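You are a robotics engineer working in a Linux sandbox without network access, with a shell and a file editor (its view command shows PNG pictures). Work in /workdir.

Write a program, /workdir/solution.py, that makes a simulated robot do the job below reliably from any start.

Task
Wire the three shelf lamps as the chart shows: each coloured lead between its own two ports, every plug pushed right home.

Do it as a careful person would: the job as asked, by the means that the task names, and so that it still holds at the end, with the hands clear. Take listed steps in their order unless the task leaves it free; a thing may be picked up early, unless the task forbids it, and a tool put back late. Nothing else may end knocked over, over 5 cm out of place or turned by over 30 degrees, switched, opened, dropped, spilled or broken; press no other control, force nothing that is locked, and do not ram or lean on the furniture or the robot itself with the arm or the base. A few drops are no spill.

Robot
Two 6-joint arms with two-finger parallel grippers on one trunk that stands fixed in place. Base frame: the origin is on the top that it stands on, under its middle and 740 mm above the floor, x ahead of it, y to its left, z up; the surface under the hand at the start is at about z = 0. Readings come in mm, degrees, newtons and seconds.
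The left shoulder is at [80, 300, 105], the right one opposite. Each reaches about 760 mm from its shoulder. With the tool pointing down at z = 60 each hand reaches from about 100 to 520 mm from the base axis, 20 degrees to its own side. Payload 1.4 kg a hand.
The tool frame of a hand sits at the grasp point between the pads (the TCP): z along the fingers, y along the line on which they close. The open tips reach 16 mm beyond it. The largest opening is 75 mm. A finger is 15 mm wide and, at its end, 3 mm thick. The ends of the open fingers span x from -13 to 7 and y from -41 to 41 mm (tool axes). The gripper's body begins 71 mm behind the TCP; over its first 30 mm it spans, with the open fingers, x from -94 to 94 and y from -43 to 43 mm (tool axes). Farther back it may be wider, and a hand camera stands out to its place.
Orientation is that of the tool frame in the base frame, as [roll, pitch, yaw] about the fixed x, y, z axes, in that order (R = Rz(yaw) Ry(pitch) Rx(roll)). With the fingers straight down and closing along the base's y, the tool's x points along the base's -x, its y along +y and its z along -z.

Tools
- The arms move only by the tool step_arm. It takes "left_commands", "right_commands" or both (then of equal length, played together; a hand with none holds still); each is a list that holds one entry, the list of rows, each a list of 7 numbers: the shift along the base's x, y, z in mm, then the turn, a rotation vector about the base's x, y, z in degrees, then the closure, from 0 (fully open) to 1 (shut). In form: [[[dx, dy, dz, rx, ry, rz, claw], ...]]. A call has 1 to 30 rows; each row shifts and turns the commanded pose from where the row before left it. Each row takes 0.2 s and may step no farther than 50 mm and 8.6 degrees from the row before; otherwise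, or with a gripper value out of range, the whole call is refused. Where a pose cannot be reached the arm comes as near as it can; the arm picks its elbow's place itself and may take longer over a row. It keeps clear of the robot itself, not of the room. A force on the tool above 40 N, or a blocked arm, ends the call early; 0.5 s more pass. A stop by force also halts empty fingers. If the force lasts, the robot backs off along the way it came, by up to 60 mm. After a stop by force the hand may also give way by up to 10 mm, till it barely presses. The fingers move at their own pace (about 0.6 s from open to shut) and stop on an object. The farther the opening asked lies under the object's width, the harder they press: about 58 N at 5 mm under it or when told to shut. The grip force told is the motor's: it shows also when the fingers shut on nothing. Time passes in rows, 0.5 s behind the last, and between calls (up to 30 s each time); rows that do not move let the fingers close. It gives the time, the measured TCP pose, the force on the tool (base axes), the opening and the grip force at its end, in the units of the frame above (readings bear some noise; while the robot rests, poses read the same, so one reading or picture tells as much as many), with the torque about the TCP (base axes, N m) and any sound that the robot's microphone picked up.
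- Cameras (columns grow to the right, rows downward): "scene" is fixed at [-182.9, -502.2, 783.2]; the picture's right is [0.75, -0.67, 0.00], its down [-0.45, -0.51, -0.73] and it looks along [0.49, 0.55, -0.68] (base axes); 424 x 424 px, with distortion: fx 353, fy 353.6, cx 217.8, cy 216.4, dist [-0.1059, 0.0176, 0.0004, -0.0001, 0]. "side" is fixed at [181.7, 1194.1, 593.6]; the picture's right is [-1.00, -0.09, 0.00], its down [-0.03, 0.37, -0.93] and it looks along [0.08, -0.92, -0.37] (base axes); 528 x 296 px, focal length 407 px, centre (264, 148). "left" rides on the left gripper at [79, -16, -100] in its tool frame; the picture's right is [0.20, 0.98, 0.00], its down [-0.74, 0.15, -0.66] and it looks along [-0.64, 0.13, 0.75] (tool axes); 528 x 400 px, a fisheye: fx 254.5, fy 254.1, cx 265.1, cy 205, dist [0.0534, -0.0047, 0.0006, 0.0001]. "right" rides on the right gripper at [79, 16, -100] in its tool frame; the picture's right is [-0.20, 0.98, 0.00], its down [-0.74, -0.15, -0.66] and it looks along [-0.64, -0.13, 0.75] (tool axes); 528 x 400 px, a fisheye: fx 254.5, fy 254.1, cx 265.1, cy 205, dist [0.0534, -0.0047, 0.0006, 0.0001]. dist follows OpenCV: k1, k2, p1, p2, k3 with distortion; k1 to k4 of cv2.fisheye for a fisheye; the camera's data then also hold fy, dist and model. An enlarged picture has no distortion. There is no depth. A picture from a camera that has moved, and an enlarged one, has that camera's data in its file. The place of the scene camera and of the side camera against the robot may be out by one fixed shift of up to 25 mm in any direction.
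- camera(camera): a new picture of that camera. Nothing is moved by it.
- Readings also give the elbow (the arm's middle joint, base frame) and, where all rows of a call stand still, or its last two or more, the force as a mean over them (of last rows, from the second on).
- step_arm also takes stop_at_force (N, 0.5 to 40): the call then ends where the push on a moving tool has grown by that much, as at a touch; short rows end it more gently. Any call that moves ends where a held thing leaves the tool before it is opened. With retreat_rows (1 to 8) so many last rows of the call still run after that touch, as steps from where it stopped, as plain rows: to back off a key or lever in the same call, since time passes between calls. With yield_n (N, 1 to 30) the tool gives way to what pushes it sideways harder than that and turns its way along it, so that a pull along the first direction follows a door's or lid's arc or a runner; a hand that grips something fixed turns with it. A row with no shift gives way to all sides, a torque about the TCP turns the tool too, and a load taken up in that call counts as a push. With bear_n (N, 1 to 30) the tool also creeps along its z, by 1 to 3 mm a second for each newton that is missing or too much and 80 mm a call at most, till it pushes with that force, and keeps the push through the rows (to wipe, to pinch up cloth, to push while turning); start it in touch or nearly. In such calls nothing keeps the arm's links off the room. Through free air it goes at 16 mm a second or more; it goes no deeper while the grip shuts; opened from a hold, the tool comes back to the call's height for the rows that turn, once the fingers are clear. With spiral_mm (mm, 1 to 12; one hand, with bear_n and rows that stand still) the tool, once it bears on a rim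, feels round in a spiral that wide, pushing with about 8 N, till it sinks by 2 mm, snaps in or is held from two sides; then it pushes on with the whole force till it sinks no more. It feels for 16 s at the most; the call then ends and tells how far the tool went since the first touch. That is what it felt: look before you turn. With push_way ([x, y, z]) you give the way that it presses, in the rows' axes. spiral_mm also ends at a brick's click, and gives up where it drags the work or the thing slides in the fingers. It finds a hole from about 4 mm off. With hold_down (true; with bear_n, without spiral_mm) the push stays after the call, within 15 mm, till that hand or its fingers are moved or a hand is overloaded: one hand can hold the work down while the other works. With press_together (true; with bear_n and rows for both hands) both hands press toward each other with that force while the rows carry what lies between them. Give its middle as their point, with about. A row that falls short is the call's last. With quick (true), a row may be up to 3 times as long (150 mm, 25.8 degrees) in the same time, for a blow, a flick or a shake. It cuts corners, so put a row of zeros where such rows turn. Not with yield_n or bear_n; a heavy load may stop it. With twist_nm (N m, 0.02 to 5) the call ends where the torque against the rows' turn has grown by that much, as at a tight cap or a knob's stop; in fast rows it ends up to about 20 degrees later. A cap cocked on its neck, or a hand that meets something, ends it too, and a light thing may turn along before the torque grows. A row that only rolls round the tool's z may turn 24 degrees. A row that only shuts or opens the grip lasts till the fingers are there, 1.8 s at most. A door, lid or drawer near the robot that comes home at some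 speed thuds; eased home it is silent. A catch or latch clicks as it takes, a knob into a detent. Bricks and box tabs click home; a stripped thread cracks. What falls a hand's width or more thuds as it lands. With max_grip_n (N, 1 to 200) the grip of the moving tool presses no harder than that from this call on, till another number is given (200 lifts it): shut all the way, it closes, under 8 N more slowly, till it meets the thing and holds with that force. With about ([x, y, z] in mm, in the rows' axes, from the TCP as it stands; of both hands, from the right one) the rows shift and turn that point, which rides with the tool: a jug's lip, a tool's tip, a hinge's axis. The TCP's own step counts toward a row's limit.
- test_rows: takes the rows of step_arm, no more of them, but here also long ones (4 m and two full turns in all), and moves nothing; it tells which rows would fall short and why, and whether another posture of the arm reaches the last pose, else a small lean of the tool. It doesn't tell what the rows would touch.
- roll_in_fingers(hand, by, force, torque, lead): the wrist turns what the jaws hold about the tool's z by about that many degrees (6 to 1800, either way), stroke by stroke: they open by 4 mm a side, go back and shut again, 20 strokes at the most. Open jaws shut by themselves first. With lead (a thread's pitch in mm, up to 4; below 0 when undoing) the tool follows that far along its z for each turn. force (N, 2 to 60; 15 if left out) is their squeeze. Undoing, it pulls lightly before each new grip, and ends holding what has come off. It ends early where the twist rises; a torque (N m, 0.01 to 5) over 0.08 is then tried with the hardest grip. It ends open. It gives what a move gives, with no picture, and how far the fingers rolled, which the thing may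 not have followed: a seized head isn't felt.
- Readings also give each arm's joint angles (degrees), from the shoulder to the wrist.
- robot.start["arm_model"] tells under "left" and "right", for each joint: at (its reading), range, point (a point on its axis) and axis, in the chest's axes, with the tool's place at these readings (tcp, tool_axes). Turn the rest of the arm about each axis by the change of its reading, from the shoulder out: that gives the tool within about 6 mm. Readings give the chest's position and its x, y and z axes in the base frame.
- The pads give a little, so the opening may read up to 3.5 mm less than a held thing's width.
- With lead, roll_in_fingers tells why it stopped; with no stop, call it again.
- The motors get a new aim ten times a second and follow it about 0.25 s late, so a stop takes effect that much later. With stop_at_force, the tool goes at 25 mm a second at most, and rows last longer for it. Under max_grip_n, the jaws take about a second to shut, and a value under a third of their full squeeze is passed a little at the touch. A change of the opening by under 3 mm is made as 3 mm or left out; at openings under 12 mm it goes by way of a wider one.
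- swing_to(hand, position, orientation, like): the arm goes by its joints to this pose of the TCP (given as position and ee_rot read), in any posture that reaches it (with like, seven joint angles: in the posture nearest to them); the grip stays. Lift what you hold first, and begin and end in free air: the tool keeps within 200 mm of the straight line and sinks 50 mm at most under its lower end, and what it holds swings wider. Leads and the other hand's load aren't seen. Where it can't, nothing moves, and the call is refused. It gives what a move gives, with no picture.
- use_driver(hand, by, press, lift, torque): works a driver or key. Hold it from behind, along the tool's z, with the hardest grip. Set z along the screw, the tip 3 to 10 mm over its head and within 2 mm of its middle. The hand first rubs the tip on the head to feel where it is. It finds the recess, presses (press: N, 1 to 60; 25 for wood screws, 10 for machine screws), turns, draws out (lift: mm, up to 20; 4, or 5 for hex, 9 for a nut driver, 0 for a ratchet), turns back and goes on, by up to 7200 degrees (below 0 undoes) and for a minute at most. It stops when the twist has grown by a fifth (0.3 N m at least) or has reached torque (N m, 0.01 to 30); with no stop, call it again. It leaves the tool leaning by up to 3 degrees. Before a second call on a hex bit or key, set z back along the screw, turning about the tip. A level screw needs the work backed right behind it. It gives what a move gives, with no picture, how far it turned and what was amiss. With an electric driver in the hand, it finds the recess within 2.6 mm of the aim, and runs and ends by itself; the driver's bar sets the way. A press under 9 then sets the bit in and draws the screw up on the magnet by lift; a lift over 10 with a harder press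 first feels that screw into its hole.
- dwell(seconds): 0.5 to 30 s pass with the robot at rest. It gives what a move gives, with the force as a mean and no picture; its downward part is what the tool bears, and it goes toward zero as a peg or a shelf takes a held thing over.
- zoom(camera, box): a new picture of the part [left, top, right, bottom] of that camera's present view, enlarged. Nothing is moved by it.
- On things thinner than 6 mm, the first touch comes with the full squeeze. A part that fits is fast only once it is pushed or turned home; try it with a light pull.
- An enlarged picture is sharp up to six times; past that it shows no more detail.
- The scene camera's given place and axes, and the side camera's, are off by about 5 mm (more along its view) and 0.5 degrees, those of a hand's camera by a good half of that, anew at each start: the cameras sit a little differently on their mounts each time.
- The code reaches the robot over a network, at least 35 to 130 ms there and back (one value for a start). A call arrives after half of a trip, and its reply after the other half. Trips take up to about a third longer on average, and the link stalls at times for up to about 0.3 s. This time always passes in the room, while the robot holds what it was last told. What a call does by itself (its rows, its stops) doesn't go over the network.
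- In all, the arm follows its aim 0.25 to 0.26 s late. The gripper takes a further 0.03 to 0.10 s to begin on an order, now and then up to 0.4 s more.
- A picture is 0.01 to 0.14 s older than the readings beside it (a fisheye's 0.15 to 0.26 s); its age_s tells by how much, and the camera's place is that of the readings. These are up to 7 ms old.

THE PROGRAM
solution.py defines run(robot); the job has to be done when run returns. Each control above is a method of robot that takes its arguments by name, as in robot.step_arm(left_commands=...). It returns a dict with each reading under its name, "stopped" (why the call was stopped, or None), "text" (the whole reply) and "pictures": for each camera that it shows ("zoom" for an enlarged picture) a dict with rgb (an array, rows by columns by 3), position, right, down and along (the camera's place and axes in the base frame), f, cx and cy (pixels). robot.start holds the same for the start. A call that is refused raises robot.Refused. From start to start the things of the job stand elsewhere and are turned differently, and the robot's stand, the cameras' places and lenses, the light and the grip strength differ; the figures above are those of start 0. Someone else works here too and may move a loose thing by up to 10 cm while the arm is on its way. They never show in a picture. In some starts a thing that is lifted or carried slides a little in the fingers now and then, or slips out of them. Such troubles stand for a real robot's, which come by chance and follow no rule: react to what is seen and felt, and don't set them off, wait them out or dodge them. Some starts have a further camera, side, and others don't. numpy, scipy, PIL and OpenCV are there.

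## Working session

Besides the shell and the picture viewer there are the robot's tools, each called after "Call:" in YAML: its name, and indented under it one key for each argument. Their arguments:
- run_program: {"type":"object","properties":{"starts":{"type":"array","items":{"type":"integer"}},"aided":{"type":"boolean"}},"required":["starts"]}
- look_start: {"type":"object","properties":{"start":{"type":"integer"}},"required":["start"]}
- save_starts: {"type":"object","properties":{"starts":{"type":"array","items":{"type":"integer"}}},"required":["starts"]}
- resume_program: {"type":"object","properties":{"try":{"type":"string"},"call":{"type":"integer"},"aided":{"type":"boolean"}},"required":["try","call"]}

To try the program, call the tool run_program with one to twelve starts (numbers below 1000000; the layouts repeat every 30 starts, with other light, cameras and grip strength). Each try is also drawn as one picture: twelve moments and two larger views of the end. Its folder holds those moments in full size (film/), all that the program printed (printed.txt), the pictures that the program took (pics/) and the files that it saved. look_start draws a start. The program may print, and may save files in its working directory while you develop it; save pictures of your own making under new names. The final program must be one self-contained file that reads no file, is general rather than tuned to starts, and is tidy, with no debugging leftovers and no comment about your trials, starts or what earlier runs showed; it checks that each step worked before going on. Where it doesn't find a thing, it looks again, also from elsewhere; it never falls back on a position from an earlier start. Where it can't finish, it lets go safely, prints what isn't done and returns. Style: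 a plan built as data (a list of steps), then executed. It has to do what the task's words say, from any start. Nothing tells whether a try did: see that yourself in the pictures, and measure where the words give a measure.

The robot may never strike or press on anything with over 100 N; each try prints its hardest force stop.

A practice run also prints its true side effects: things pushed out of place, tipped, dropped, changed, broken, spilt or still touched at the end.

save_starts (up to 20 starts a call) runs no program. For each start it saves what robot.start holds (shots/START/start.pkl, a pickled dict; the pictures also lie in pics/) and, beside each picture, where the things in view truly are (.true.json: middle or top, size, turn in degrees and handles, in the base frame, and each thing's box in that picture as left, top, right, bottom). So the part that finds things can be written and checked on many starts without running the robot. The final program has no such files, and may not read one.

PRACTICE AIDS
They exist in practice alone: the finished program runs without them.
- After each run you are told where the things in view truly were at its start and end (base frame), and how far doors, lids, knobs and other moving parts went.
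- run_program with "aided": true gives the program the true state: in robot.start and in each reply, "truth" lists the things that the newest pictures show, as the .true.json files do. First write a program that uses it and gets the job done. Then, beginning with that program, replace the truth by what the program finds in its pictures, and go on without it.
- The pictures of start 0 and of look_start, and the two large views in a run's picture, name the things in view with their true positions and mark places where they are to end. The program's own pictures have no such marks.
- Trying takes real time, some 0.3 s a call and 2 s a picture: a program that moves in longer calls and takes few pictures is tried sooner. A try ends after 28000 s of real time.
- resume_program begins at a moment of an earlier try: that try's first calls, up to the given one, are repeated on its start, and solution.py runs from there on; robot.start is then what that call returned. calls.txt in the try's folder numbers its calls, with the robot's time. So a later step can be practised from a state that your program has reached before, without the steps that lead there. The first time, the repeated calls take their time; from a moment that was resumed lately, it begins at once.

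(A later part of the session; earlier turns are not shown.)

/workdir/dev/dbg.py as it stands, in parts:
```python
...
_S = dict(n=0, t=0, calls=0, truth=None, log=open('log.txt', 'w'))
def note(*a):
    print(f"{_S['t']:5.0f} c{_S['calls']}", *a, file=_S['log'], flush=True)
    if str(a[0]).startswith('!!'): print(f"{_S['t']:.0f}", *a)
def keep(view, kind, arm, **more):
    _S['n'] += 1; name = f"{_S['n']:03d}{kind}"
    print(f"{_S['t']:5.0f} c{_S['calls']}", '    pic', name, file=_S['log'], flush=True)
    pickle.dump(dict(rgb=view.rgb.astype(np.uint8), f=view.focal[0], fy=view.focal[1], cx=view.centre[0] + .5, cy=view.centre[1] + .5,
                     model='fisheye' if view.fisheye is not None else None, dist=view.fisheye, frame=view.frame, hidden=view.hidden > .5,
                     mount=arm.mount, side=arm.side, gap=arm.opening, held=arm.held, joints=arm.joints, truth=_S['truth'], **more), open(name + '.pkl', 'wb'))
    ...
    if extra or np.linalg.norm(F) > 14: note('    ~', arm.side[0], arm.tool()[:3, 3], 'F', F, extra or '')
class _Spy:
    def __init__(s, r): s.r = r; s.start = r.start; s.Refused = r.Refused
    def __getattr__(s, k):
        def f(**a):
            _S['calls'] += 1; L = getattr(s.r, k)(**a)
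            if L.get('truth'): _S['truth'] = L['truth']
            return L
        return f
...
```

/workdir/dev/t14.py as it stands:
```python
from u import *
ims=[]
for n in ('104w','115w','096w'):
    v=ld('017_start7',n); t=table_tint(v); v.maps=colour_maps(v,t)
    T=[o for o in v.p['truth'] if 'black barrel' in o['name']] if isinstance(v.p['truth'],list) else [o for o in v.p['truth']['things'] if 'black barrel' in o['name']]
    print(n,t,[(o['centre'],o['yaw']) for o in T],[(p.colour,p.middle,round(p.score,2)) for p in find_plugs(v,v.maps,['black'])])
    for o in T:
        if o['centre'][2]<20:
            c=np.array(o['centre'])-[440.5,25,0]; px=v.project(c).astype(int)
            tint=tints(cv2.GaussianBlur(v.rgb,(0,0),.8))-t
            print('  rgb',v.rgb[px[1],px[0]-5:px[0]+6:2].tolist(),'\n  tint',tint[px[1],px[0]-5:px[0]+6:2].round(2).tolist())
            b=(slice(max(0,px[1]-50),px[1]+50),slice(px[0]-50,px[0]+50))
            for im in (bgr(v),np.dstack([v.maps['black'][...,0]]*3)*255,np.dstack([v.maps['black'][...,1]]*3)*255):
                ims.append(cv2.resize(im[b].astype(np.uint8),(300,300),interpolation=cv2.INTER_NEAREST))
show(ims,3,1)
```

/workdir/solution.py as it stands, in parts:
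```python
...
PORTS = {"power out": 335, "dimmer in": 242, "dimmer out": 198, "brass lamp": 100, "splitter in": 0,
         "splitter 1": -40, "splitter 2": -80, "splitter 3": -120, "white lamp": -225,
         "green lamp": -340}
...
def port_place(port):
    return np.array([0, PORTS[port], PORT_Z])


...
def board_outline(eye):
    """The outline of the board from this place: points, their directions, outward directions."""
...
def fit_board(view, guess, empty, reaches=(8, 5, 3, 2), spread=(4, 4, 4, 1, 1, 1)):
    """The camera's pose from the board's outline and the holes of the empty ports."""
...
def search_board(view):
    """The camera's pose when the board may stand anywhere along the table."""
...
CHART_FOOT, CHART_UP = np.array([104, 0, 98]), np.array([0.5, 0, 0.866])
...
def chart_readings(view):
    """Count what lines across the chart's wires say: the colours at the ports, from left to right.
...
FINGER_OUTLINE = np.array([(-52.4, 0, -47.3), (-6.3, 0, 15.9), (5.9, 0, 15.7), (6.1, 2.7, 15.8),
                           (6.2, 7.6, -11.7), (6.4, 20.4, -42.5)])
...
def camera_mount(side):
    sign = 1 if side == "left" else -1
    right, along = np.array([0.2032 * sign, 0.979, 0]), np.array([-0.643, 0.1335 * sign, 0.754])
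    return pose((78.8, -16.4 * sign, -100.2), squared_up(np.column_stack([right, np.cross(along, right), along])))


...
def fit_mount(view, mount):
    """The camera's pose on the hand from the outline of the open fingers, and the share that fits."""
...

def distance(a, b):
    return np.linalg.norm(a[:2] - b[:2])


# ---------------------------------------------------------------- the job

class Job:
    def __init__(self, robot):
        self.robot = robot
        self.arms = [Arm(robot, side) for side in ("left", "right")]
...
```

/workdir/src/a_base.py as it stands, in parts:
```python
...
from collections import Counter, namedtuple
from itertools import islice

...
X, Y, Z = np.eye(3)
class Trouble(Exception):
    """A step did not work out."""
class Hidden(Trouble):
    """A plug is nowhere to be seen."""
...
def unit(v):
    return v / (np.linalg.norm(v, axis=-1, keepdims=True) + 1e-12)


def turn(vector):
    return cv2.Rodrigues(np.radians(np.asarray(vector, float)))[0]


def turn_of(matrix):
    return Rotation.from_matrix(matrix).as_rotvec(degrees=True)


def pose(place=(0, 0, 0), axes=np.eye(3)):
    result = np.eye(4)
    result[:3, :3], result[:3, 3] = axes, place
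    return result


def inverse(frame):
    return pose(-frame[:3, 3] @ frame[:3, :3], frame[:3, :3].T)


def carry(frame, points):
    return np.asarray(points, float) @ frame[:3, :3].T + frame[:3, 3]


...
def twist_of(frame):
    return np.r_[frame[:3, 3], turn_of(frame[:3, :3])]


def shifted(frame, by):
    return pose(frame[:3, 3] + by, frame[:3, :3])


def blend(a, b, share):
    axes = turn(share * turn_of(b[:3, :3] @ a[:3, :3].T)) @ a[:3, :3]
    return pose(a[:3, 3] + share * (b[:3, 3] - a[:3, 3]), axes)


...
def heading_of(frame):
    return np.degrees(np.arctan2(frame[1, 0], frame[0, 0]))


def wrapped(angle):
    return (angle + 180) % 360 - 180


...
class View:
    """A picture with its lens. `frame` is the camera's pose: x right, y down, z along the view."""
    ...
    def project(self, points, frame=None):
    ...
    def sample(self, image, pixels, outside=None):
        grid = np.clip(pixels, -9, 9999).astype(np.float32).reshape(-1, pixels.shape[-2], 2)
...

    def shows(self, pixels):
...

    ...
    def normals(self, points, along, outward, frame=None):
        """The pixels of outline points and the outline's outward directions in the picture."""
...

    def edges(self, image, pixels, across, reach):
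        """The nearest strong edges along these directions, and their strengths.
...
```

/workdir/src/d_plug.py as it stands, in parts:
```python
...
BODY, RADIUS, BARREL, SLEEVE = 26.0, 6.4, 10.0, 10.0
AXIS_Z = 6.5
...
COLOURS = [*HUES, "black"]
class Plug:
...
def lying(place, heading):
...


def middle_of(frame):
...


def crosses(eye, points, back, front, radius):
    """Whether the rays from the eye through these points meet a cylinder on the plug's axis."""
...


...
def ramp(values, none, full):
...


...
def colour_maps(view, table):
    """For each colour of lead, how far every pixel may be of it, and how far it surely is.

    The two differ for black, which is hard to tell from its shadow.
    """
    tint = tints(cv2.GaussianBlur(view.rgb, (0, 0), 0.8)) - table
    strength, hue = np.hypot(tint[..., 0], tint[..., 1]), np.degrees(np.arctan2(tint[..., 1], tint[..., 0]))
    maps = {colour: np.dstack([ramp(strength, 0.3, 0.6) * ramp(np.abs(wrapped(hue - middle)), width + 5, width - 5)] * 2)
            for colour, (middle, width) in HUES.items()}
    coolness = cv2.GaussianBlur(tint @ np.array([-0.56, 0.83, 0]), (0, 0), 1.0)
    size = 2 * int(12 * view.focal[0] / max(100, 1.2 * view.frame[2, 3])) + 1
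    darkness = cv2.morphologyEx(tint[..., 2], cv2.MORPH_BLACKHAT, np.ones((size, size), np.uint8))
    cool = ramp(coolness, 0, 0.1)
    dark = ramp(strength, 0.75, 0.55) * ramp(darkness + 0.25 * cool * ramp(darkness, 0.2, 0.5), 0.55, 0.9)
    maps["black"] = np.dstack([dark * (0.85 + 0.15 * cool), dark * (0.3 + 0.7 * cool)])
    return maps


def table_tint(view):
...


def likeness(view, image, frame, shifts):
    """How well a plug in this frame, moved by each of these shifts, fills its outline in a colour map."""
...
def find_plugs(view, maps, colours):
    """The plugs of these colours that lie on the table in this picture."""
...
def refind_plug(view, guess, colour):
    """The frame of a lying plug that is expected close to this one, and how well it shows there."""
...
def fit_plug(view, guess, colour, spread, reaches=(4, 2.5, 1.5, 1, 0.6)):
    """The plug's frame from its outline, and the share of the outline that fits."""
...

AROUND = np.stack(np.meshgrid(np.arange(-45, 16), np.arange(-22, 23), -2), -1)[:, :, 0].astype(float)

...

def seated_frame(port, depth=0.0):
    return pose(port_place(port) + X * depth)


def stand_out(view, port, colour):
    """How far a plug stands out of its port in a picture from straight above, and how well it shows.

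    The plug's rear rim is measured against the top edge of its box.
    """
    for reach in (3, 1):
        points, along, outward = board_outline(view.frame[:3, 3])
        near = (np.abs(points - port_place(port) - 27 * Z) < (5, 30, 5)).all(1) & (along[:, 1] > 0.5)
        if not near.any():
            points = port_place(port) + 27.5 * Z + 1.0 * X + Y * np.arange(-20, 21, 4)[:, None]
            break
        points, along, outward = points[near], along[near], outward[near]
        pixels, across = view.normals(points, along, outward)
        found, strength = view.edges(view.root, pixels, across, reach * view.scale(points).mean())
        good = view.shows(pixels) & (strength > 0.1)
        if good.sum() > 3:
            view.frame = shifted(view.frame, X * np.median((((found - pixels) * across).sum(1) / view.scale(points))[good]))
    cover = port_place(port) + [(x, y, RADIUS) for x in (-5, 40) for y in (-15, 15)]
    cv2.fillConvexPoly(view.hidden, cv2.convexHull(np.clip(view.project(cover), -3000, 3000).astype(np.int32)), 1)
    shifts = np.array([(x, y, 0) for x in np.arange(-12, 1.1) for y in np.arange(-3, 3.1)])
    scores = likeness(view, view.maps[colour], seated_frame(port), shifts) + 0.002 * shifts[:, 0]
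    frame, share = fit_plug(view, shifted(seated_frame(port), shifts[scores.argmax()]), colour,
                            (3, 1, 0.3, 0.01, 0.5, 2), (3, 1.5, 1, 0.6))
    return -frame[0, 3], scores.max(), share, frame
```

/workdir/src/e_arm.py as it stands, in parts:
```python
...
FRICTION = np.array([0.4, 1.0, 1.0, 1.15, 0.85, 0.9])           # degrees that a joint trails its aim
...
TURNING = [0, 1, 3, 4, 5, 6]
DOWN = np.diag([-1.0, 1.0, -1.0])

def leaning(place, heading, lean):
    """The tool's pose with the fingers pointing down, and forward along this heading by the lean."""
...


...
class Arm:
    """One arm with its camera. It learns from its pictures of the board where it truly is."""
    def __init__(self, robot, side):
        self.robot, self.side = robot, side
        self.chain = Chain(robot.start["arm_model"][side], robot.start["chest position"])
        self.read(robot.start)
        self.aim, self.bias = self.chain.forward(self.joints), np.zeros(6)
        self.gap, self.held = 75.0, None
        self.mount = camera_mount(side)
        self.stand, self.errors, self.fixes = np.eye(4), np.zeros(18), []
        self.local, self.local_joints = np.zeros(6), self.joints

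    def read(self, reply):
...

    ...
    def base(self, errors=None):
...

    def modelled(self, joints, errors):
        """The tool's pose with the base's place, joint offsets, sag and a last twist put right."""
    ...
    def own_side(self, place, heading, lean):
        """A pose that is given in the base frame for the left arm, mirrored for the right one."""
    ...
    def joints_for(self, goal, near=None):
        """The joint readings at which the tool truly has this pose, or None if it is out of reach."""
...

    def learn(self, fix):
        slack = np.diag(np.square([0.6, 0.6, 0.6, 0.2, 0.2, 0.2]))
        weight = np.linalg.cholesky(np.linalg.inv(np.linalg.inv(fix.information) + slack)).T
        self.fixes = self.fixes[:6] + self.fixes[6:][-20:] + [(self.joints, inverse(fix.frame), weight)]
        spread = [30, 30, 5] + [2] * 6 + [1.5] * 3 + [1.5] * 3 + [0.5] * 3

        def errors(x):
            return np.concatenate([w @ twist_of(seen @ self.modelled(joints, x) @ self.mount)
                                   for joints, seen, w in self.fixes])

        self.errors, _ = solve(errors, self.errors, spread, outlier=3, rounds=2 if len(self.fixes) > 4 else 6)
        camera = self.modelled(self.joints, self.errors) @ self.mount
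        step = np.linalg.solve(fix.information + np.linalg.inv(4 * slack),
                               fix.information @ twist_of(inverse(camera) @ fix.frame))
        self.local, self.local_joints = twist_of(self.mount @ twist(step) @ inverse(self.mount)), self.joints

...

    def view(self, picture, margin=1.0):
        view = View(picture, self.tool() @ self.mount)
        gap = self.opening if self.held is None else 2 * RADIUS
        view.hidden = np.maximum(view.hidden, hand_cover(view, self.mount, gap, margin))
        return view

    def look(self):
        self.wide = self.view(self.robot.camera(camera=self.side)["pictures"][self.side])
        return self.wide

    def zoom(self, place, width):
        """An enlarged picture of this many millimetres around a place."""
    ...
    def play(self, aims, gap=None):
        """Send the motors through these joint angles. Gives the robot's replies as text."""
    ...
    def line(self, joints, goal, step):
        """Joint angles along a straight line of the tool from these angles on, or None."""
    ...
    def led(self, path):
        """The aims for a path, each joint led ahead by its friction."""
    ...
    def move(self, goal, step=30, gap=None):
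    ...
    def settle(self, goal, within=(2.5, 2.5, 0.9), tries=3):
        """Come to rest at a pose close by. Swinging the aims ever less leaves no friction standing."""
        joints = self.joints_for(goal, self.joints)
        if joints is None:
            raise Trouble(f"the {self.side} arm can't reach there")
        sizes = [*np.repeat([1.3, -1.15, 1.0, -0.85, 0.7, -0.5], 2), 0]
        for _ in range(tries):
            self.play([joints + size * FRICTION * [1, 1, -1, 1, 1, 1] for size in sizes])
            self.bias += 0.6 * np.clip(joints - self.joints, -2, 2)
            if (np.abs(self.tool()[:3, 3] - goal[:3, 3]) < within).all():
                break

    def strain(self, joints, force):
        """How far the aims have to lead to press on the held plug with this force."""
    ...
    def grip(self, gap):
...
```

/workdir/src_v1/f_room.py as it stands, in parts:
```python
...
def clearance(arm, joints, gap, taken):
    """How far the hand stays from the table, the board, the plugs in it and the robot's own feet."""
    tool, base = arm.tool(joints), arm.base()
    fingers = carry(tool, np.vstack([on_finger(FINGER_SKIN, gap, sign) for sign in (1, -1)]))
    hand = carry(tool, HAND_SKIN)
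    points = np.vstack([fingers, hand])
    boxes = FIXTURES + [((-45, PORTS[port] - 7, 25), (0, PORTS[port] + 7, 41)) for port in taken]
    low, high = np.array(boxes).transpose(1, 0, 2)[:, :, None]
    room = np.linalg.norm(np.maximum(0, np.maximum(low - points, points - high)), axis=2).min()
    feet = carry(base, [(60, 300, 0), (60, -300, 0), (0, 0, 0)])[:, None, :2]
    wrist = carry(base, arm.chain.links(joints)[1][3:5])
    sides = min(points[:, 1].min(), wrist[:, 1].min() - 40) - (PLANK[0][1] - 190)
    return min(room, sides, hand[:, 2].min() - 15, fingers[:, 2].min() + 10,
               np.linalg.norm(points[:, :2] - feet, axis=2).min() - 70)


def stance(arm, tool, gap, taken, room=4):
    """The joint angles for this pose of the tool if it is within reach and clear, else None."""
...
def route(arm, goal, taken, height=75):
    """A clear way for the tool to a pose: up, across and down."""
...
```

```bash
cd /workdir && rm -rf src_v2 && cp -r src src_v2 && python3 - <<'E'
import re
def sub(path, old, new):
    s=open(path).read(); assert s.count(old)==1,(path,old,s.count(old)); open(path,'w').write(s.replace(old,new))
sub('src/a_base.py','from itertools import islice','from itertools import combinations, islice, permutations, product')
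sub('src/a_base.py','''def wrapped(angle):''','''def distance(a, b):
    return np.linalg.norm(a[:2] - b[:2])


def bell(value, width):
    return np.exp(-0.5 * (value / width) ** 2)


def wrapped(angle):''')
# black highlight
sub('src/d_plug.py','''    maps["black"] = np.dstack(''','''    gleam = cv2.morphologyEx(dark, cv2.MORPH_CLOSE, np.ones((size // 8 * 2 + 1,) * 2, np.uint8))
    dark = np.maximum(dark, gleam * cool * ramp(strength, 0.75, 0.55))
    maps["black"] = np.dstack(''')
s=open('src/d_plug.py').read()
a=s.index('AROUND = np.stack')
s=s[:a]+'''def seated_frame(port, depth=0.0):
    return pose(port_place(port) + X * depth)


def stand_out(view, port, colour):
    """How far a plug stands out of its port in a picture from straight above, or None if it isn't there.

    The plug's rear rim is measured against the front edges of the board.
    """
    for reach in (2, 1):
        points, along, outward = board_outline(view.frame[:3, 3])
        near = (np.abs(points - port_place(port))[:, :2] < (5, 35)).all(1) & (along[:, 1] > 0.5) & (outward[:, 0] < -0.5)
        if near.any():
            pixels, across = view.normals(points[near], along[near], outward[near])
            scale = view.scale(points[near])
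            found, strength = view.edges(view.root, pixels, across, reach * scale.mean())
            misses = (((found - pixels) * across).sum(1) / scale)[view.shows(pixels) & (strength > 0.1)]
            view.frame = shifted(view.frame, X * (np.median(misses) if len(misses) > 3 else 0))
    cover = port_place(port) + [(x, y, RADIUS) for x in (-5, 40) for y in (-15, 15)]
    cv2.fillConvexPoly(view.hidden, cv2.convexHull(np.clip(view.project(cover), -3000, 3000).astype(np.int32)), 1)
    shifts = np.array([(x, y, 0) for x in np.arange(-10, 1.1) for y in np.arange(-3, 3.1)])
    scores = likeness(view, view.maps[colour], seated_frame(port), shifts) + 0.002 * shifts[:, 0]
    frame, share = fit_plug(view, shifted(seated_frame(port), shifts[scores.argmax()]), colour,
                            (3, 1, 0.3, 0.01, 0.5, 2), (3, 1.5, 1, 0.6))
    view.fit = frame, scores.max(), share  #dbg
    return -frame[0, 3] if scores.max() > 0.35 else None


# ---------------------------------------------------------------- the cables

AROUND = np.stack(np.meshgrid(np.arange(-45, 21), np.arange(-24, 25), -2), -1)[:, :, 0].astype(float)
HOOP_HEIGHTS = (0, 12, 24, 36, 48, 60)


def cable_mask(view, colour, places, width=3):
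    pixels = view.project(places)
    mask = (view.sample(view.maps[colour][..., 1], pixels) > 0.5) & view.shows(pixels)
    return cv2.morphologyEx(mask.astype(np.uint8), cv2.MORPH_OPEN, np.ones((width, width), np.uint8)) > 0


def cables_around(view, frame, colour, tied):
    """Which of the places AROUND a plug have a cable lying on them, and which may have one in the air.

    The leads that are tied to a port stand off the table, and one picture doesn't tell how far.
    """
    eye = carry(inverse(frame), view.frame[:3, 3])
    low, high = np.zeros((2, *AROUND.shape[:2]), bool)
    for height in HOOP_HEIGHTS if tied else (0,):
        places = AROUND + Z * height
        body, tail, barrel = (crosses(eye, places.reshape(-1, 3), *part).reshape(low.shape) for part in (
            (-BODY - 2, 2, RADIUS + 2), (-BODY - 60, -BODY, 8), (0, BARREL + 3, 4.5)))
        for other in COLOURS:
            mask = cable_mask(view, other, carry(frame, places))
            mask &= ~(body | tail | barrel) if other == colour else ~barrel if other == "black" else True
            mask = cv2.morphologyEx(mask.astype(np.uint8), cv2.MORPH_OPEN, np.ones((3, 3), np.uint8)) > 0
            low |= mask & (height == 0)
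            high |= mask & (other in tied)
    return low, high


def cable_on_top(view, frame, colour):
    """Whether the cable of another lead lies over this plug."""
    places = np.stack(np.meshgrid(np.arange(4 - BODY, BARREL, 0.5), np.arange(-4, 4.1, 0.5), RADIUS - 1), -1)[:, :, 0]
    on_body = places[..., 0] < -2
    on_barrel = (np.abs(places[..., 1]) < 2.5) & ~on_body
    return any((cable_mask(view, other, carry(frame, places - 3 * Z * on_barrel[..., None]), 5)
                & (on_body | on_barrel & (other != "black"))).sum() > 30 for other in COLOURS if other != colour)


def pulls(view, colour, spot, tied):
    """Ways to move the plug at a spot into the open by its cable, the best first.

    Each is a frame on a free stretch of the cable and a shift that keeps clear of the tied leads.
    """
    corner = np.array([spot[0] - 200, spot[1] - 200, 0])
    grid = corner + np.stack(np.meshgrid(np.arange(400), np.arange(400), 2.5, indexing="ij"), -1)[:, :, 0]
    own = cable_mask(view, colour, grid, 2)
    depth = cv2.distanceTransform(np.uint8(own), cv2.DIST_L2, 5)
    barred = np.any([grid[..., 0] > -45] + [cable_mask(view, other, grid + Z * height, 2)
                                            for other in tied - {colour} for height in HOOP_HEIGHTS[:4]], 0)
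    taken = np.any([barred] + [cable_mask(view, other, grid, 2) for other in COLOURS if other != colour], 0)
    way, space, room = (cv2.distanceTransform(np.uint8(~mask), cv2.DIST_L2, 5)
                        for mask in (barred, taken, taken | (depth > 4.5) | ~view.shows(view.project(grid))))

    def at(image, place):
        return image[tuple(np.clip(place - corner, 0, 399).astype(int)[:2])]

    costs = np.linalg.norm((grid - spot)[..., :2], axis=2) + 8 * np.maximum(0, 18 - room)
    costs[(depth < 1.5) | (room < 9)] = np.inf
    found = []
    for _ in range(16):
        cost, best = costs.min(), np.unravel_index(costs.argmin(), costs.shape)
        if np.isinf(cost):
            break
        away = np.linalg.norm(grid - grid[best], axis=2)
        costs[away < 12] = np.inf
        points = grid[(away < 10) & own]
        sizes, axes = np.linalg.eigh(np.cov(points[:, :2].T))
        if sizes[1] < max(18, 5 * sizes[0]):
            continue
        place = points.mean(0)
        for bearing, length in product(range(0, 360, 30), (40, 60, 80)):
            shift = turn(Z * bearing) @ X * length
            trail = (place + shift - spot) * [1, 1, 0]
            gain = np.linalg.norm(trail) - distance(place, spot)
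            if gain > 25 and all(at(way, place + share * shift) > 9 for share in np.linspace(0, 1, 12)):
                landing = spot + unit(trail) * gain
                total = 0.3 * cost - 3 * min(at(space, landing), 30) + 25 * unit(trail)[0] + max(0, -220 - landing[0])
                found.append((total, lying(place, np.degrees(np.arctan2(axes[1, 1], axes[0, 1]))), shift))
    return [pull[1:] for pull in sorted(found, key=lambda pull: pull[0])]


def hoop_depth(ports, place):
    """How far a place lies inside the hoop that a lead is likely to make between two ports."""
    a, b = (port_place(port)[:2] for port in ports)
    t = np.linspace(0, 1, 25)[:, None]
    curve = a + (b - a) * t * t * (3 - 2 * t) - X[:2] * (45 + (720 - 1.1 * distance(a, b)) * t * (1 - t))
    return cv2.pointPolygonTest(np.float32([a, *curve, b]), place[:2].tolist(), True)
'''
open('src/d_plug.py','w').write(s)

sub('src/e_arm.py','''    def learn(self, fix):
''','''    def learn(self, fix, joints):
        """Take in where the camera was seen to be at these joint readings."""
''')
sub('src/e_arm.py','[(self.joints, inverse(fix.frame), weight)]','[(joints, inverse(fix.frame), weight)]')
sub('src/e_arm.py','''            return np.concatenate([w @ twist_of(seen @ self.modelled(joints, x) @ self.mount)
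                                   for joints, seen, w in self.fixes])''','''            return np.concatenate([w @ twist_of(seen @ self.modelled(angles, x) @ self.mount)
                                   for angles, seen, w in self.fixes])''')
sub('src/e_arm.py','camera = self.modelled(self.joints, self.errors) @ self.mount','camera = self.modelled(joints, self.errors) @ self.mount')
sub('src/e_arm.py','inverse(self.mount)), self.joints','inverse(self.mount)), joints')
sub('src/e_arm.py','self.stand, self.errors, self.fixes = np.eye(4), np.zeros(18), []','self.stand, self.errors, self.fixes = pose(-BOARD_AHEAD * X), np.zeros(18), []')
sub('src/e_arm.py','DOWN = np.diag','BOARD_AHEAD = 450                                               # the middle of the search for the board\nDOWN = np.diag')
sub('src/e_arm.py','''    def look(self):
        self.wide = self.view(self.robot.camera(camera=self.side)["pictures"][self.side])''','''    def look(self, margin=1.0):
        self.wide = self.view(self.robot.camera(camera=self.side)["pictures"][self.side], margin)''')
sub('src/e_arm.py','def view(self, picture, margin=1.0):','def view(self, picture, margin):')
sub('src/e_arm.py','''            self.bias += 0.6 * np.clip(joints - self.joints, -2, 2)
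''','''            self.bias = np.clip(self.bias + 0.6 * (joints - self.joints), -2, 2)
''')
sub('src/e_arm.py','self.gap, self.held = 75.0, None','self.gap, self.held, self.wide = 75.0, None, None')
sub('src/f_room.py','''    feet = carry(base, [(60, 300, 0), (60, -300, 0), (0, 0, 0)])[:, None, :2]''','''    other = -1 if arm.side == "left" else 1
    posts = carry(base, [(60, 300, 0), (60, -300, 0), (0, 0, 0), (180, 330 * other, 0), (300, 330 * other, 0)])''')
sub('src/f_room.py','points[:, :2] - feet, axis=2','points[:, :2] - posts[:, None, :2], axis=2')
sub('src/f_room.py',"the plugs in it and the robot's own feet","the plugs in it and the rest of the robot")
E
cat > src/h_job.py <<'E'


# ---------------------------------------------------------------- ways to take a plug

LEANS = (35, 41, 28, 47, 22)        # forward leans of the tool with which a plug can be put in
OPEN = 28.0
HOME = 0.6                          # a plug that stands out by more than this is pressed again
# `along` is where the pads take the plug behind its front face, `tips` their height over the table.
Pinch = namedtuple("Pinch", "along gap tips")
Grasp = namedtuple("Grasp", "arm lean backward direct")
PINCHES = {Pinch(along, gap, tips): abs(along - 16) / 3 + 1.5 * (gap < OPEN) + 5 * (tips > 3)
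           for along in (16, 19, 13, 22, 10, 7) for gap in (OPEN, 20) for tips in (2.5, 5.3)}
PLAIN = min(PINCHES, key=PINCHES.get)


def best_pinch(low, high):
    """The pinch that keeps the fingers best off the cables around a plug, or None if none does."""
    x, y = AROUND[..., 0], np.abs(AROUND[..., 1])
    costs = {}
    for pinch, cost in PINCHES.items():
        fingers = (np.abs(x + pinch.along + 1) < 9) & (y < pinch.gap / 2 + 4)
        under, on_top = (low & fingers).sum(), (low & fingers & (y < 4)).any()
        costs[pinch] = cost + under * (0.5 if pinch.tips < 3 or on_top else 0.01) + 0.5 * (high & fingers).sum()
    pinch = min(costs, key=costs.get)
    note("  pinch", pinch, round(costs[pinch], 1))  #dbg
    return pinch if costs[pinch] < 20 else None


def grasp_pose(frame, grasp, pinch):
    """The tool's pose that has the ends of its pads on a plug that lies in this frame."""
    heading = heading_of(frame) + 180 * grasp.backward
    tool = leaning((0, 0, 0), heading, grasp.lean)
    corners = carry(tool, FINGER_OUTLINE[1:3])
    lowest = corners[corners[:, 2].argmin()]
    touch = lowest + turn(Z * heading) @ X * np.sign(grasp.lean) * 2 if grasp.lean else corners.mean(0)
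    place = carry(frame, -X * pinch.along) - touch
    return shifted(tool, [*place[:2], frame[2, 3] - AXIS_Z + pinch.tips - lowest[2]])


# ---------------------------------------------------------------- the job

class Job:
    def __init__(self, robot):
        self.robot = robot
        self.arms = [Arm(robot, side) for side in ("left", "right")]
        self.active = None
        self.table = {}             # the table's tint in each camera
        self.wiring = {}            # port: the colour that the chart asks for
        self.seated = set()         # ports that have their plug
        self.checked = set()        # ports whose plug was seen to be home since a lead was last touched
        self.sightings = []         # loose plugs
        self.last_seen = {}         # colour: where a loose plug was before it went out of sight
        self.carried = None         # the colour in the hand
        self.failures, self.pressed = Counter(), Counter()

    def ends(self, colour):
        """The two ports of a lead, the left one first."""
        return [port for port in PORTS if self.wiring[port] == colour]

    def tied(self):
        return {self.wiring[port] for port in self.seated}

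    # ---- moving about

    def go(self, arm, goal, gap=None, height=75):
        """Take an arm to a pose. Only one arm is out at a time."""
        if self.active not in (None, arm):
            self.park()
        self.active, arm.bias = arm, np.clip(arm.bias, -0.6, 0.6)
        path = route(arm, goal, self.seated, height)
        arm.play(arm.led(path) + path[-1:], gap)

    def park(self):
        arm = self.active
        if arm is not None:
            self.go(arm, arm.own_side((265, 330, 125), 0, 8), height=110)
        self.active = None

    def hover(self, arm, tool, gap):
        """Bring the open fingers over a grasp, and take a picture from there."""
        above = shifted(tool, Z * 25)
        self.go(arm, above, gap, 85)
        if np.linalg.norm(arm.tool()[:3, 3] - above[:3, 3]) > 7:
            arm.settle(above, 4)
        self.observe(arm)

    def descend(self, arm, tool):
        arm.move(shifted(tool, Z * 18), 8)
        arm.move(shifted(tool, Z * 3), 6)
        arm.settle(tool)
        note("  down", arm.tool()[:3, 3] - tool[:3, 3])  #dbg
        if np.abs(arm.tool()[:3, 3] - tool[:3, 3]).max() > 6:
            raise Trouble("the fingers did not get down to the lead")

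    def let_go(self, arm):
        arm.held = self.carried = None
        arm.grip(OPEN - 4)
        arm.move(shifted(arm.tool(), [-6, 0, 40]), 15)

    def nearest_arms(self, *places):
        def stretch(arm):
            shoulder = carry(arm.base(), arm.chain.points[0])
            return max(distance(place, shoulder) for place in places) - 80 * (arm is self.active)
        return sorted(self.arms, key=stretch)

    def first_in_reach(self, choices, gap):
        """Go to the first of these arms and poses that can be reached. Gives the arm, or None."""
        for arm, tool in choices:
            if stance(arm, tool, gap, self.seated, 10) is not None:
                self.go(arm, tool, gap, 100)
                return arm
        return None

    # ---- seeing

    def masked(self, view):
        """Leave the seated plugs out of a picture."""
        for port in self.seated:
            ends = port_place(port) - X * np.array([[3], [BODY + 6]])
            if ((ends - view.frame[:3, 3]) @ view.frame[:3, 2] > 20).all():
                a, b = np.clip(view.project(ends), -3000, 3000).astype(int).tolist()
                cv2.line(view.hidden, a, b, 1, max(1, int(15 * view.scale(ends).max())))
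        return view

    def observe(self, arm, spread=(4, 4, 4, 1, 1, 1), reaches=(8, 5, 3, 2)):
        """Take a picture, and put the arm's idea of its own place right by the board in it."""
        view = self.masked(arm.look())
        fix = fit_board(view, view.frame, [port for port in PORTS if port not in self.seated], reaches, spread)
        view.fixed = fix is not None and fix.share > 0.5
        note("  fix", fix and twist_of(inverse(view.frame) @ fix.frame), fix and round(fix.share, 2), fix and len(fix.ports))  #dbg
        if view.fixed:
            arm.learn(fix, arm.joints)
            view.frame = arm.tool() @ arm.mount
        keep(view, "w", arm)  #dbg
        return view

    def close_up(self, arm, place, width):
        view = arm.zoom(place, width)
        view.maps = colour_maps(view, self.table[arm.side])
        return view

    def scan(self, arm):
        """Note the loose plugs in a new picture from above. Gives the picture."""
        view = self.observe(arm)
        self.table[arm.side] = table_tint(view)
        view.maps = colour_maps(view, self.table[arm.side])
        view.plugs = [plug for plug in find_plugs(view, view.maps, COLOURS) if plug.score > 0.62]
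        for old in list(self.sightings):
            around = carry(old.frame, [(20, 0, 0), (-55, 0, 0), (-13, 20, 0), (-13, -20, 0)])
            if any(plug.colour == old.colour and distance(plug.middle, old.middle) < 30 for plug in view.plugs):
                self.sightings.remove(old)
            elif view.shows(view.project(around)).all() and view.scale(old.middle) > 0.9:
                self.sightings.remove(old)
                self.last_seen[old.colour] = old.middle
        self.sightings = view.plugs + self.sightings
        note("  seen", *[f"{p.colour[:3]}{p.frame[:2, 3]}{heading_of(p.frame):.0f}/{p.score:.2f}" for p in view.plugs])  #dbg
        return view

    def loose(self, colour):
        """The likeliest sightings of this colour, no more than there can be."""
        plugs = sorted((plug for plug in self.sightings if plug.colour == colour), key=lambda plug: plug.score < 0.75)
        return plugs[:sum(port not in self.seated for port in self.ends(colour))]

    def look_down_on(self, spot):
        """Bring a camera as steeply over a spot as it gets, and scan. Gives None if none gets there."""
        choices = []
        for rank, arm in enumerate(self.nearest_arms(spot)):
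            out = spot - carry(arm.base(), arm.chain.points[0])
            for heading, (lean, beyond) in product((0, np.degrees(np.arctan2(out[1], out[0]))), (
                    (-14, 5), (-7, 15), (0, 28), (0, 55), (0, 90), (8, 100), (18, 150))):
                tool = leaning((0, 0, 100), heading, lean)
                place = spot - turn(Z * heading) @ X * beyond - (tool @ arm.mount)[:3, 3]
                tool = shifted(tool, [min(place[0], -35), place[1], 0])
                choices.append((distance((tool @ arm.mount)[:3, 3], spot) + 40 * rank + 0.3 * abs(heading), arm, tool))
        arm = self.first_in_reach((choice[1:] for choice in sorted(choices, key=lambda choice: choice[0])), 60)
        return arm and self.scan(arm)

    # ---- first steps

    def find_board(self, arm):
        """Learn where the board stands and how the camera sits on the hand."""
        for place in (None, (350, 260, 130), (350, 130, 130), (330, 380, 150)):
            if place is not None:
                self.go(arm, arm.own_side(place, 0, 10), 75)
            view, joints = arm.look(4), arm.joints
            fix = search_board(view)
            note(arm.side, "board", fix and fix.frame[:3, 3], fix and round(fix.share, 2))  #dbg
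            if fix is not None and fix.share > 0.6:
                arm.stand = shifted(arm.stand, (fix.frame - view.frame)[:3, 3] * [1, 1, 0])
                break
        else:
            raise Trouble(f"the {arm.side} camera does not find the board")
        fits = []
        for place in ((250, 300, 125), (250, 200, 140), (280, 400, 140)):
            self.go(arm, arm.own_side(place, 0, 0), 75)
            fits.append(fit_mount(View(self.robot.camera(camera=arm.side)["pictures"][arm.side]), camera_mount(arm.side)))
            note(arm.side, "mount", twist_of(inverse(camera_mount(arm.side)) @ fits[-1][0]), fits[-1][1])  #dbg
            if fits[-1][1] > 0.7:
                break
        arm.mount = max(fits, key=lambda fit: fit[1])[0]
        arm.learn(fix, joints)

    def survey(self, arm):
        """Learn the arm's own errors from views of the board, and look for the plugs on its side."""
        fixed = 0
        for place, heading, lean in (((320, 240, 90), -20, 30), ((330, 110, 70), 25, 35),
                                     ((330, 200, 100), 0, 20), ((320, 300, 80), 0, 35)):
            if fixed < 2:
                self.go(arm, arm.own_side(place, heading, lean), 60)
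                fixed += self.observe(arm, (8, 8, 8, 2, 2, 2), (14, 10, 6, 4, 3, 2)).fixed
        if fixed < 2:
            raise Trouble(f"the {arm.side} camera has lost the board")
        for place in ((270, 60, 125), (270, 310, 125)):
            self.go(arm, arm.own_side(place, 0, 3))
            self.scan(arm)
        note(arm.side, "errors", arm.errors)  #dbg

    def read_chart(self):
        readings = Counter()
        for place, heading, lean in (((360, 125, 190), -20, 80), ((370, 60, 180), -20, 85), ((380, 180, 190), -35, 85)):
            for arm in sorted(self.arms, key=lambda arm: arm is not self.active):
                self.go(arm, arm.own_side(place, heading, lean), 75)
                view = arm.zoom(CHART_FOOT + 150 * CHART_UP, 620)
                keep(view, "z", arm)  #dbg
                readings += chart_readings(view)
                note("  chart", [(" ".join(c[:3] for c in k), n) for k, n in readings.most_common(2)])  #dbg
                for colours, count in readings.most_common(1):
                    if count >= 15 and count > 0.8 * readings.total():
                        self.wiring = dict(zip(PORTS, colours))
                        return
        raise Trouble("the chart could not be read")

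    # ---- in which order

    def clash(self, first, later):
        """What speaks against wiring the first of these leads while the later one still lies loose.

        Its plugs should not lie among the other's cables, and its hoop should not come to lie on the
        other's plugs, nor round them, least of all if the two leads belong far apart.
        """
        ours, theirs = ([PORTS[port] for port in self.ends(colour)] for colour in (first, later))
        apart = ramp(max(ours[1] - theirs[0], theirs[1] - ours[0]), 30, 120)
        depths = np.array([hoop_depth(self.ends(first), plug.middle) for plug in self.loose(later)])
        cost = 2 * bell(depths, 25).sum() + (0, 1 + 6 * apart, 0.3 + 3 * apart)[(depths > 0).sum()]
        for plug, other in product(self.loose(first), self.loose(later)):
            back, side, _ = carry(inverse(other.frame), plug.middle)
            cost += 1.5 * (-230 < back < 0) * bell(side, 18)
        setbacks = [sum(self.failures[port] for port in self.ends(colour)) for colour in (first, later)]
        return cost + 1.5 * max(0, setbacks[0] - setbacks[1]) + 3 * (later in self.tied())

    def open_ports(self):
        """The ports that still want a plug, lead by lead. The plug that is ahead on a lead's way goes first."""
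        wanted = [port for port in PORTS if port not in self.seated]
        colours = list(dict.fromkeys(self.wiring[port] for port in wanted))
        clashes = {pair: self.clash(*pair) for pair in permutations(colours, 2)}
        ports = []
        for colour in min(permutations(colours), key=lambda order: sum(clashes[pair] for pair in combinations(order, 2))):
            ends = [port for port in self.ends(colour) if port in wanted]
            leftward = sum(PORTS[port] - plug.middle[1] for port, plug in product(ends, self.loose(colour))) > 0
            ports += ends if leftward else ends[::-1]
        return ports

    # ---- taking a plug

    def locate(self, port):
        """A loose plug for this port, freshly seen from close above, and the cables around it.

        The left plug is kept for the left port, so that the lead gets no loop.
        """
        colour, tried = self.wiring[port], []
        side = (1 if port == self.ends(colour)[0] else -1) * (1 if self.failures[port] % 4 < 3 else -1)
        grid = [np.array([x, y, 0.]) for x in (-130, -250) for y in range(-450, 451, 180)]
        for _ in range(18):
            centre = self.last_seen.get(colour, port_place(port))
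            known = [plug.middle for plug in sorted(self.loose(colour), key=lambda plug: -side * plug.middle[1])]
            spots = [spot for spot in known if all(distance(spot, old) > 15 for old in tried)] + [
                spot for spot in sorted(grid, key=lambda spot: distance(spot, centre))
                if all(distance(spot, old) > 50 for old in tried)]
            if not spots:
                break
            spot = spots[0]
            tried.append(spot)
            view = self.look_down_on(spot)
            near = [plug for plug in view.plugs if plug.colour == colour and distance(plug.middle, spot) < 30] if view else []
            for plug in near:
                close = self.close_up(self.active, plug.middle, 100)
                frame, score = refind_plug(close, plug.frame, colour)
                cables = cables_around(close, frame, colour, self.tied())
                keep(close, "t", self.active, plug=frame, guess=plug.frame, colour=colour, cables=cables, tied=self.tied(), table=self.table[self.active.side])  #dbg
                note("  top", frame[:2, 3], round(heading_of(frame)), round(score, 2), cables[0].sum(), cables[1].sum())  #dbg
                if score > 0.55:
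                    plug.frame = frame
                    return plug, cables
                self.sightings.remove(plug)
                self.last_seen[colour] = plug.middle
        raise Hidden(f"no loose {colour} plug was found")

    def fits(self, arm, held, port, room=2):
        """Whether this arm can put a plug that it holds like this into the port."""
        return all(stance(arm, seated_frame(port, depth) @ inverse(held), OPEN, self.seated, room) is not None
                   for depth in (0, -30))

    def grasps(self, frame, pinch, port):
        """The ways to take a plug that lies like this, those that lead straight to the port first."""
        arms = self.nearest_arms(frame[:3, 3], port_place(port))
        direct = [Grasp(arm, lean, False, True) for leans in (LEANS[:3], LEANS[3:]) for arm in arms for lean in leans]
        others = [Grasp(arm, lean, backward, False) for arm in arms for lean in (20, 0, 35, -20, -35)
                  for backward in (False, True)]
        for grasp in direct + others:
            tool = grasp_pose(frame, grasp, pinch)
            if all(stance(grasp.arm, shifted(tool, Z * up), pinch.gap, self.seated) is not None for up in (0, 70)) and (
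                    not grasp.direct or self.fits(grasp.arm, inverse(tool) @ frame, port, 4)):
                yield grasp

    def pinch_plug(self, arm, frame, colour):
        """Shut the fingers on the plug that lies between them, and note how it sits there."""
        view = arm.zoom(middle_of(frame), 55)
        closer, share = fit_plug(view, frame, colour, (3, 3, 1, 0.01, 1.5, 5))
        keep(view, "g", arm, plug=closer, guess=frame, colour=colour)  #dbg
        held = inverse(arm.tool()) @ (closer if share > 0.5 else frame)
        along, across = unit(held[:3, 0] * [1, 0, 1]), np.sign(held[1, 1]) * Y
        arm.held = pose(held[:3, 3] * [1, 0, 1], np.column_stack([along, across, np.cross(along, across)]))
        arm.grip(0)
        note("  shut", arm.opening, "plug", twist_of(inverse(frame) @ closer), round(share, 2))  #dbg
        if not 9 < arm.opening < 12.8:
            raise Trouble(f"the fingers did not shut on the {colour} plug alone")

    def take(self, plug, grasp, pinch):
        arm, frame = grasp.arm, plug.frame
        self.hover(arm, grasp_pose(frame, grasp, pinch), pinch.gap)
        view = self.close_up(arm, middle_of(frame), 70)
        seen, score = refind_plug(view, frame, plug.colour)
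        keep(view, "v", arm, plug=seen, guess=frame, colour=plug.colour, table=self.table[arm.side])  #dbg
        note("  hover", twist_of(inverse(frame) @ seen), round(score, 2))  #dbg
        if score < 0.35:
            raise Trouble(f"the {plug.colour} plug is no longer there")
        frame = blend(frame, seen, 0.7) if score > 0.6 else frame
        self.descend(arm, grasp_pose(frame, grasp, pinch))
        self.pinch_plug(arm, frame, plug.colour)
        self.carried = plug.colour
        self.sightings = [old for old in self.sightings if old.colour != plug.colour or distance(old.middle, plug.middle) > 25]

    def lift_clear(self, arm, cables):
        """Lift the held plug, first drawing it back from under any cable that lies over its front."""
        x, y = AROUND[..., 0], AROUND[..., 1]
        over = x[np.any(cables, 0) & (np.abs(y) < 5) & (x > carry(inverse(arm.held), 16 * Z)[0]) & (x < BARREL + 5)]
        first = BARREL + 6 - over.min() if len(over) > 8 else 0
        down, back = arm.tool(), -(arm.tool() @ arm.held)[:3, 0] * [1, 1, 0]
        for drawn in (first, first + 25):
            if drawn:
                note("  draw out", drawn)  #dbg
                arm.move(shifted(down, back * drawn + Z * 3), 8)
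            arm.move(shifted(down, back * drawn + Z * 35), 12)
            view = self.measure_hold(arm)
            if not cable_on_top(view, arm.tool() @ arm.held, self.carried):
                return
            note("  cable on top")  #dbg
            arm.move(shifted(down, back * drawn + Z * 3), 10)
        raise Trouble(f"another cable lies over the {self.carried} plug")

    def measure_hold(self, arm):
        """Put right how the plug sits in the fingers, where it may have slid. Gives the picture."""
        if arm.opening < 8:
            raise Trouble(f"the {self.carried} plug slipped out")
        guess = arm.tool() @ arm.held
        view, best = self.close_up(arm, middle_of(guess), 55), 0.5
        for slide, sink, tilt in ((0, 0, 0), (-5, 0, 0), (5, 0, 0), (0, -3, 0), (0, 0, 10), (0, 0, -10)):
            start = guess @ pose((slide - BODY / 2, 0, sink), turn(Y * tilt)) @ pose(X * BODY / 2)
            frame, share = fit_plug(view, start, self.carried, (2, 0.7, 2, 0.01, 3, 1.5))
            if share > best:
                arm.held, best = inverse(arm.tool()) @ frame, share + 0.1
            if best > 0.85:
                break
        keep(view, "h", arm, plug=arm.tool() @ arm.held, guess=guess, colour=self.carried, table=self.table[arm.side])  #dbg
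        note("  hold", twist_of(inverse(guess) @ arm.tool() @ arm.held), round(best - 0.1, 2))  #dbg
        return view

    # ---- putting it down

    def lay_aside(self, arm, port):
        """Lay the held plug on a free spot from which it can be taken straight to its port."""
        colour, goal, here = self.carried, port_place(port), (arm.tool() @ arm.held)[:3, 3]
        anchors = [port_place(end) for end in self.ends(colour) if end in self.seated]
        hoops = [self.ends(other) for other in self.tied() - {colour}]

        def cost(frame):
            middle = middle_of(frame)
            crowd = sum(bell(distance(middle, plug.middle), 35) for plug in self.sightings)
            crowd += sum(bell(hoop_depth(ends, middle), 25) for ends in hoops)
            return 0.3 * distance(middle, goal) + 0.3 * distance(middle, here) + abs(heading_of(frame)) + 150 * crowd

        frames = [lying((x, y), heading) for x in (-100, -130, -165, -200) for y in np.arange(-300, 301, 30) + goal[1]
                  for heading in range(-150, 181, 30) if all(distance(np.array([x, y]), end) < 290 for end in anchors)]
        choice = None
        for frame in sorted(frames, key=cost)[:500]:
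            tool = shifted(frame, Z * 2) @ inverse(arm.held)
            if all(stance(arm, shifted(tool, Z * up), OPEN, self.seated, 6) is not None for up in (0, 70)):
                direct = any(grasp.direct for grasp in islice(self.grasps(frame, PLAIN, port), 1))
                choice = (frame, tool) if direct or choice is None else choice
                if direct:
                    break
        if choice is None:
            raise Trouble(f"there is no place for the {colour} plug")
        frame, tool = choice
        note("  lay", frame[:2, 3], round(heading_of(frame)))  #dbg
        self.go(arm, shifted(tool, Z * 20), height=85)
        arm.move(shifted(tool, Z * 2), 5)
        self.let_go(arm)
        self.sightings.insert(0, Plug(colour, frame, 1))

    def drag(self, colour, spot):
        """Pull a plug that can't be taken out into the open by its own cable."""
        pinch = Pinch(0, 20, 0.5)
        anchors = [port_place(end) for end in self.ends(colour) if end in self.seated]
        for behind in (50, 110, 0):
            view = self.look_down_on(spot - behind * X)
            for frame, shift in pulls(view, colour, spot, self.tied())[:60] if view else ():
                place = frame[:3, 3]
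                if any(distance(place + shift, end) > max(distance(place, end) + 15, 340 - distance(place, spot))
                       for end in anchors):
                    continue
                for arm, lean, backward in product(self.nearest_arms(place), (0, 20), (False, True)):
                    tool = grasp_pose(frame, Grasp(arm, lean, backward, False), pinch)
                    if all(stance(arm, shifted(tool, by + Z * up), OPEN, self.seated) is not None
                           for by in (0 * shift, shift) for up in (0, 70)):
                        note("  drag", place[:2], round(heading_of(frame)), shift)  #dbg
                        self.hover(arm, tool, pinch.gap)
                        self.descend(arm, tool)
                        arm.grip(0)
                        note("  shut", arm.opening)  #dbg
                        if arm.opening < 0.5:
                            raise Trouble(f"the fingers missed the {colour} cable")
                        arm.move(shifted(tool, shift + Z * 4), 8)
                        self.let_go(arm)
                        self.last_seen[colour] = spot + shift
                        return
        raise Trouble(f"the {colour} lead has no free stretch")

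    # ---- putting it in

    def line_up(self, arm, port, offset):
        """Run the plug's tip up to the hole until it gets there in line. Gives the joints and their lead."""
        goal = seated_frame(port, -BARREL - 3) @ pose(offset) @ inverse(arm.held)
        end, start = (arm.joints_for(shifted(goal, -back * X), arm.joints) for back in (0, 12))
        if end is None or start is None:
            raise Trouble(f"the {arm.side} arm can't reach {port}")
        way = np.where(end >= start, 1.0, -1.0)
        start = end - way * np.maximum(np.abs(end - start), 0.7)
        lead = 0.8 * way * FRICTION
        for run_up in range(6):
            arm.play([start + lead - 1.6 * way * FRICTION] * 3 + list(np.linspace(start, end, 7) + lead))
            miss = carry(arm.tool() @ arm.held, X * BARREL) - port_place(port) - offset
            note("  line", miss)  #dbg
            if np.hypot(*miss[1:]) < 0.8 + 0.15 * run_up and abs(miss[0] + 3) < 2.5:
                break
            lead += (0.75 if run_up == 0 else 0.5) * np.clip(end - arm.joints, -2, 2)
        return end, lead

    def press(self, arm, home, lead, forces):
        """Press the held plug straight in with these forces, and ease off. Gives whether it snapped."""
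        text = ""
        try:
            text += arm.play([home + lead + arm.strain(home, X * force) for force in forces])
            arm.play([home + arm.strain(home, X * force) for force in (18, 12, 6, 2, 0)])
        except Stopped as stop:
            text += stop.text
        note("  pressed", (arm.tool() @ arm.held)[:3, 3], "snap" in text)  #dbg
        return "snap" in text

    def push_in(self, arm, port, offset):
        """One try at the hole. Gives whether the plug snapped home."""
        end, lead = self.line_up(arm, port, offset)
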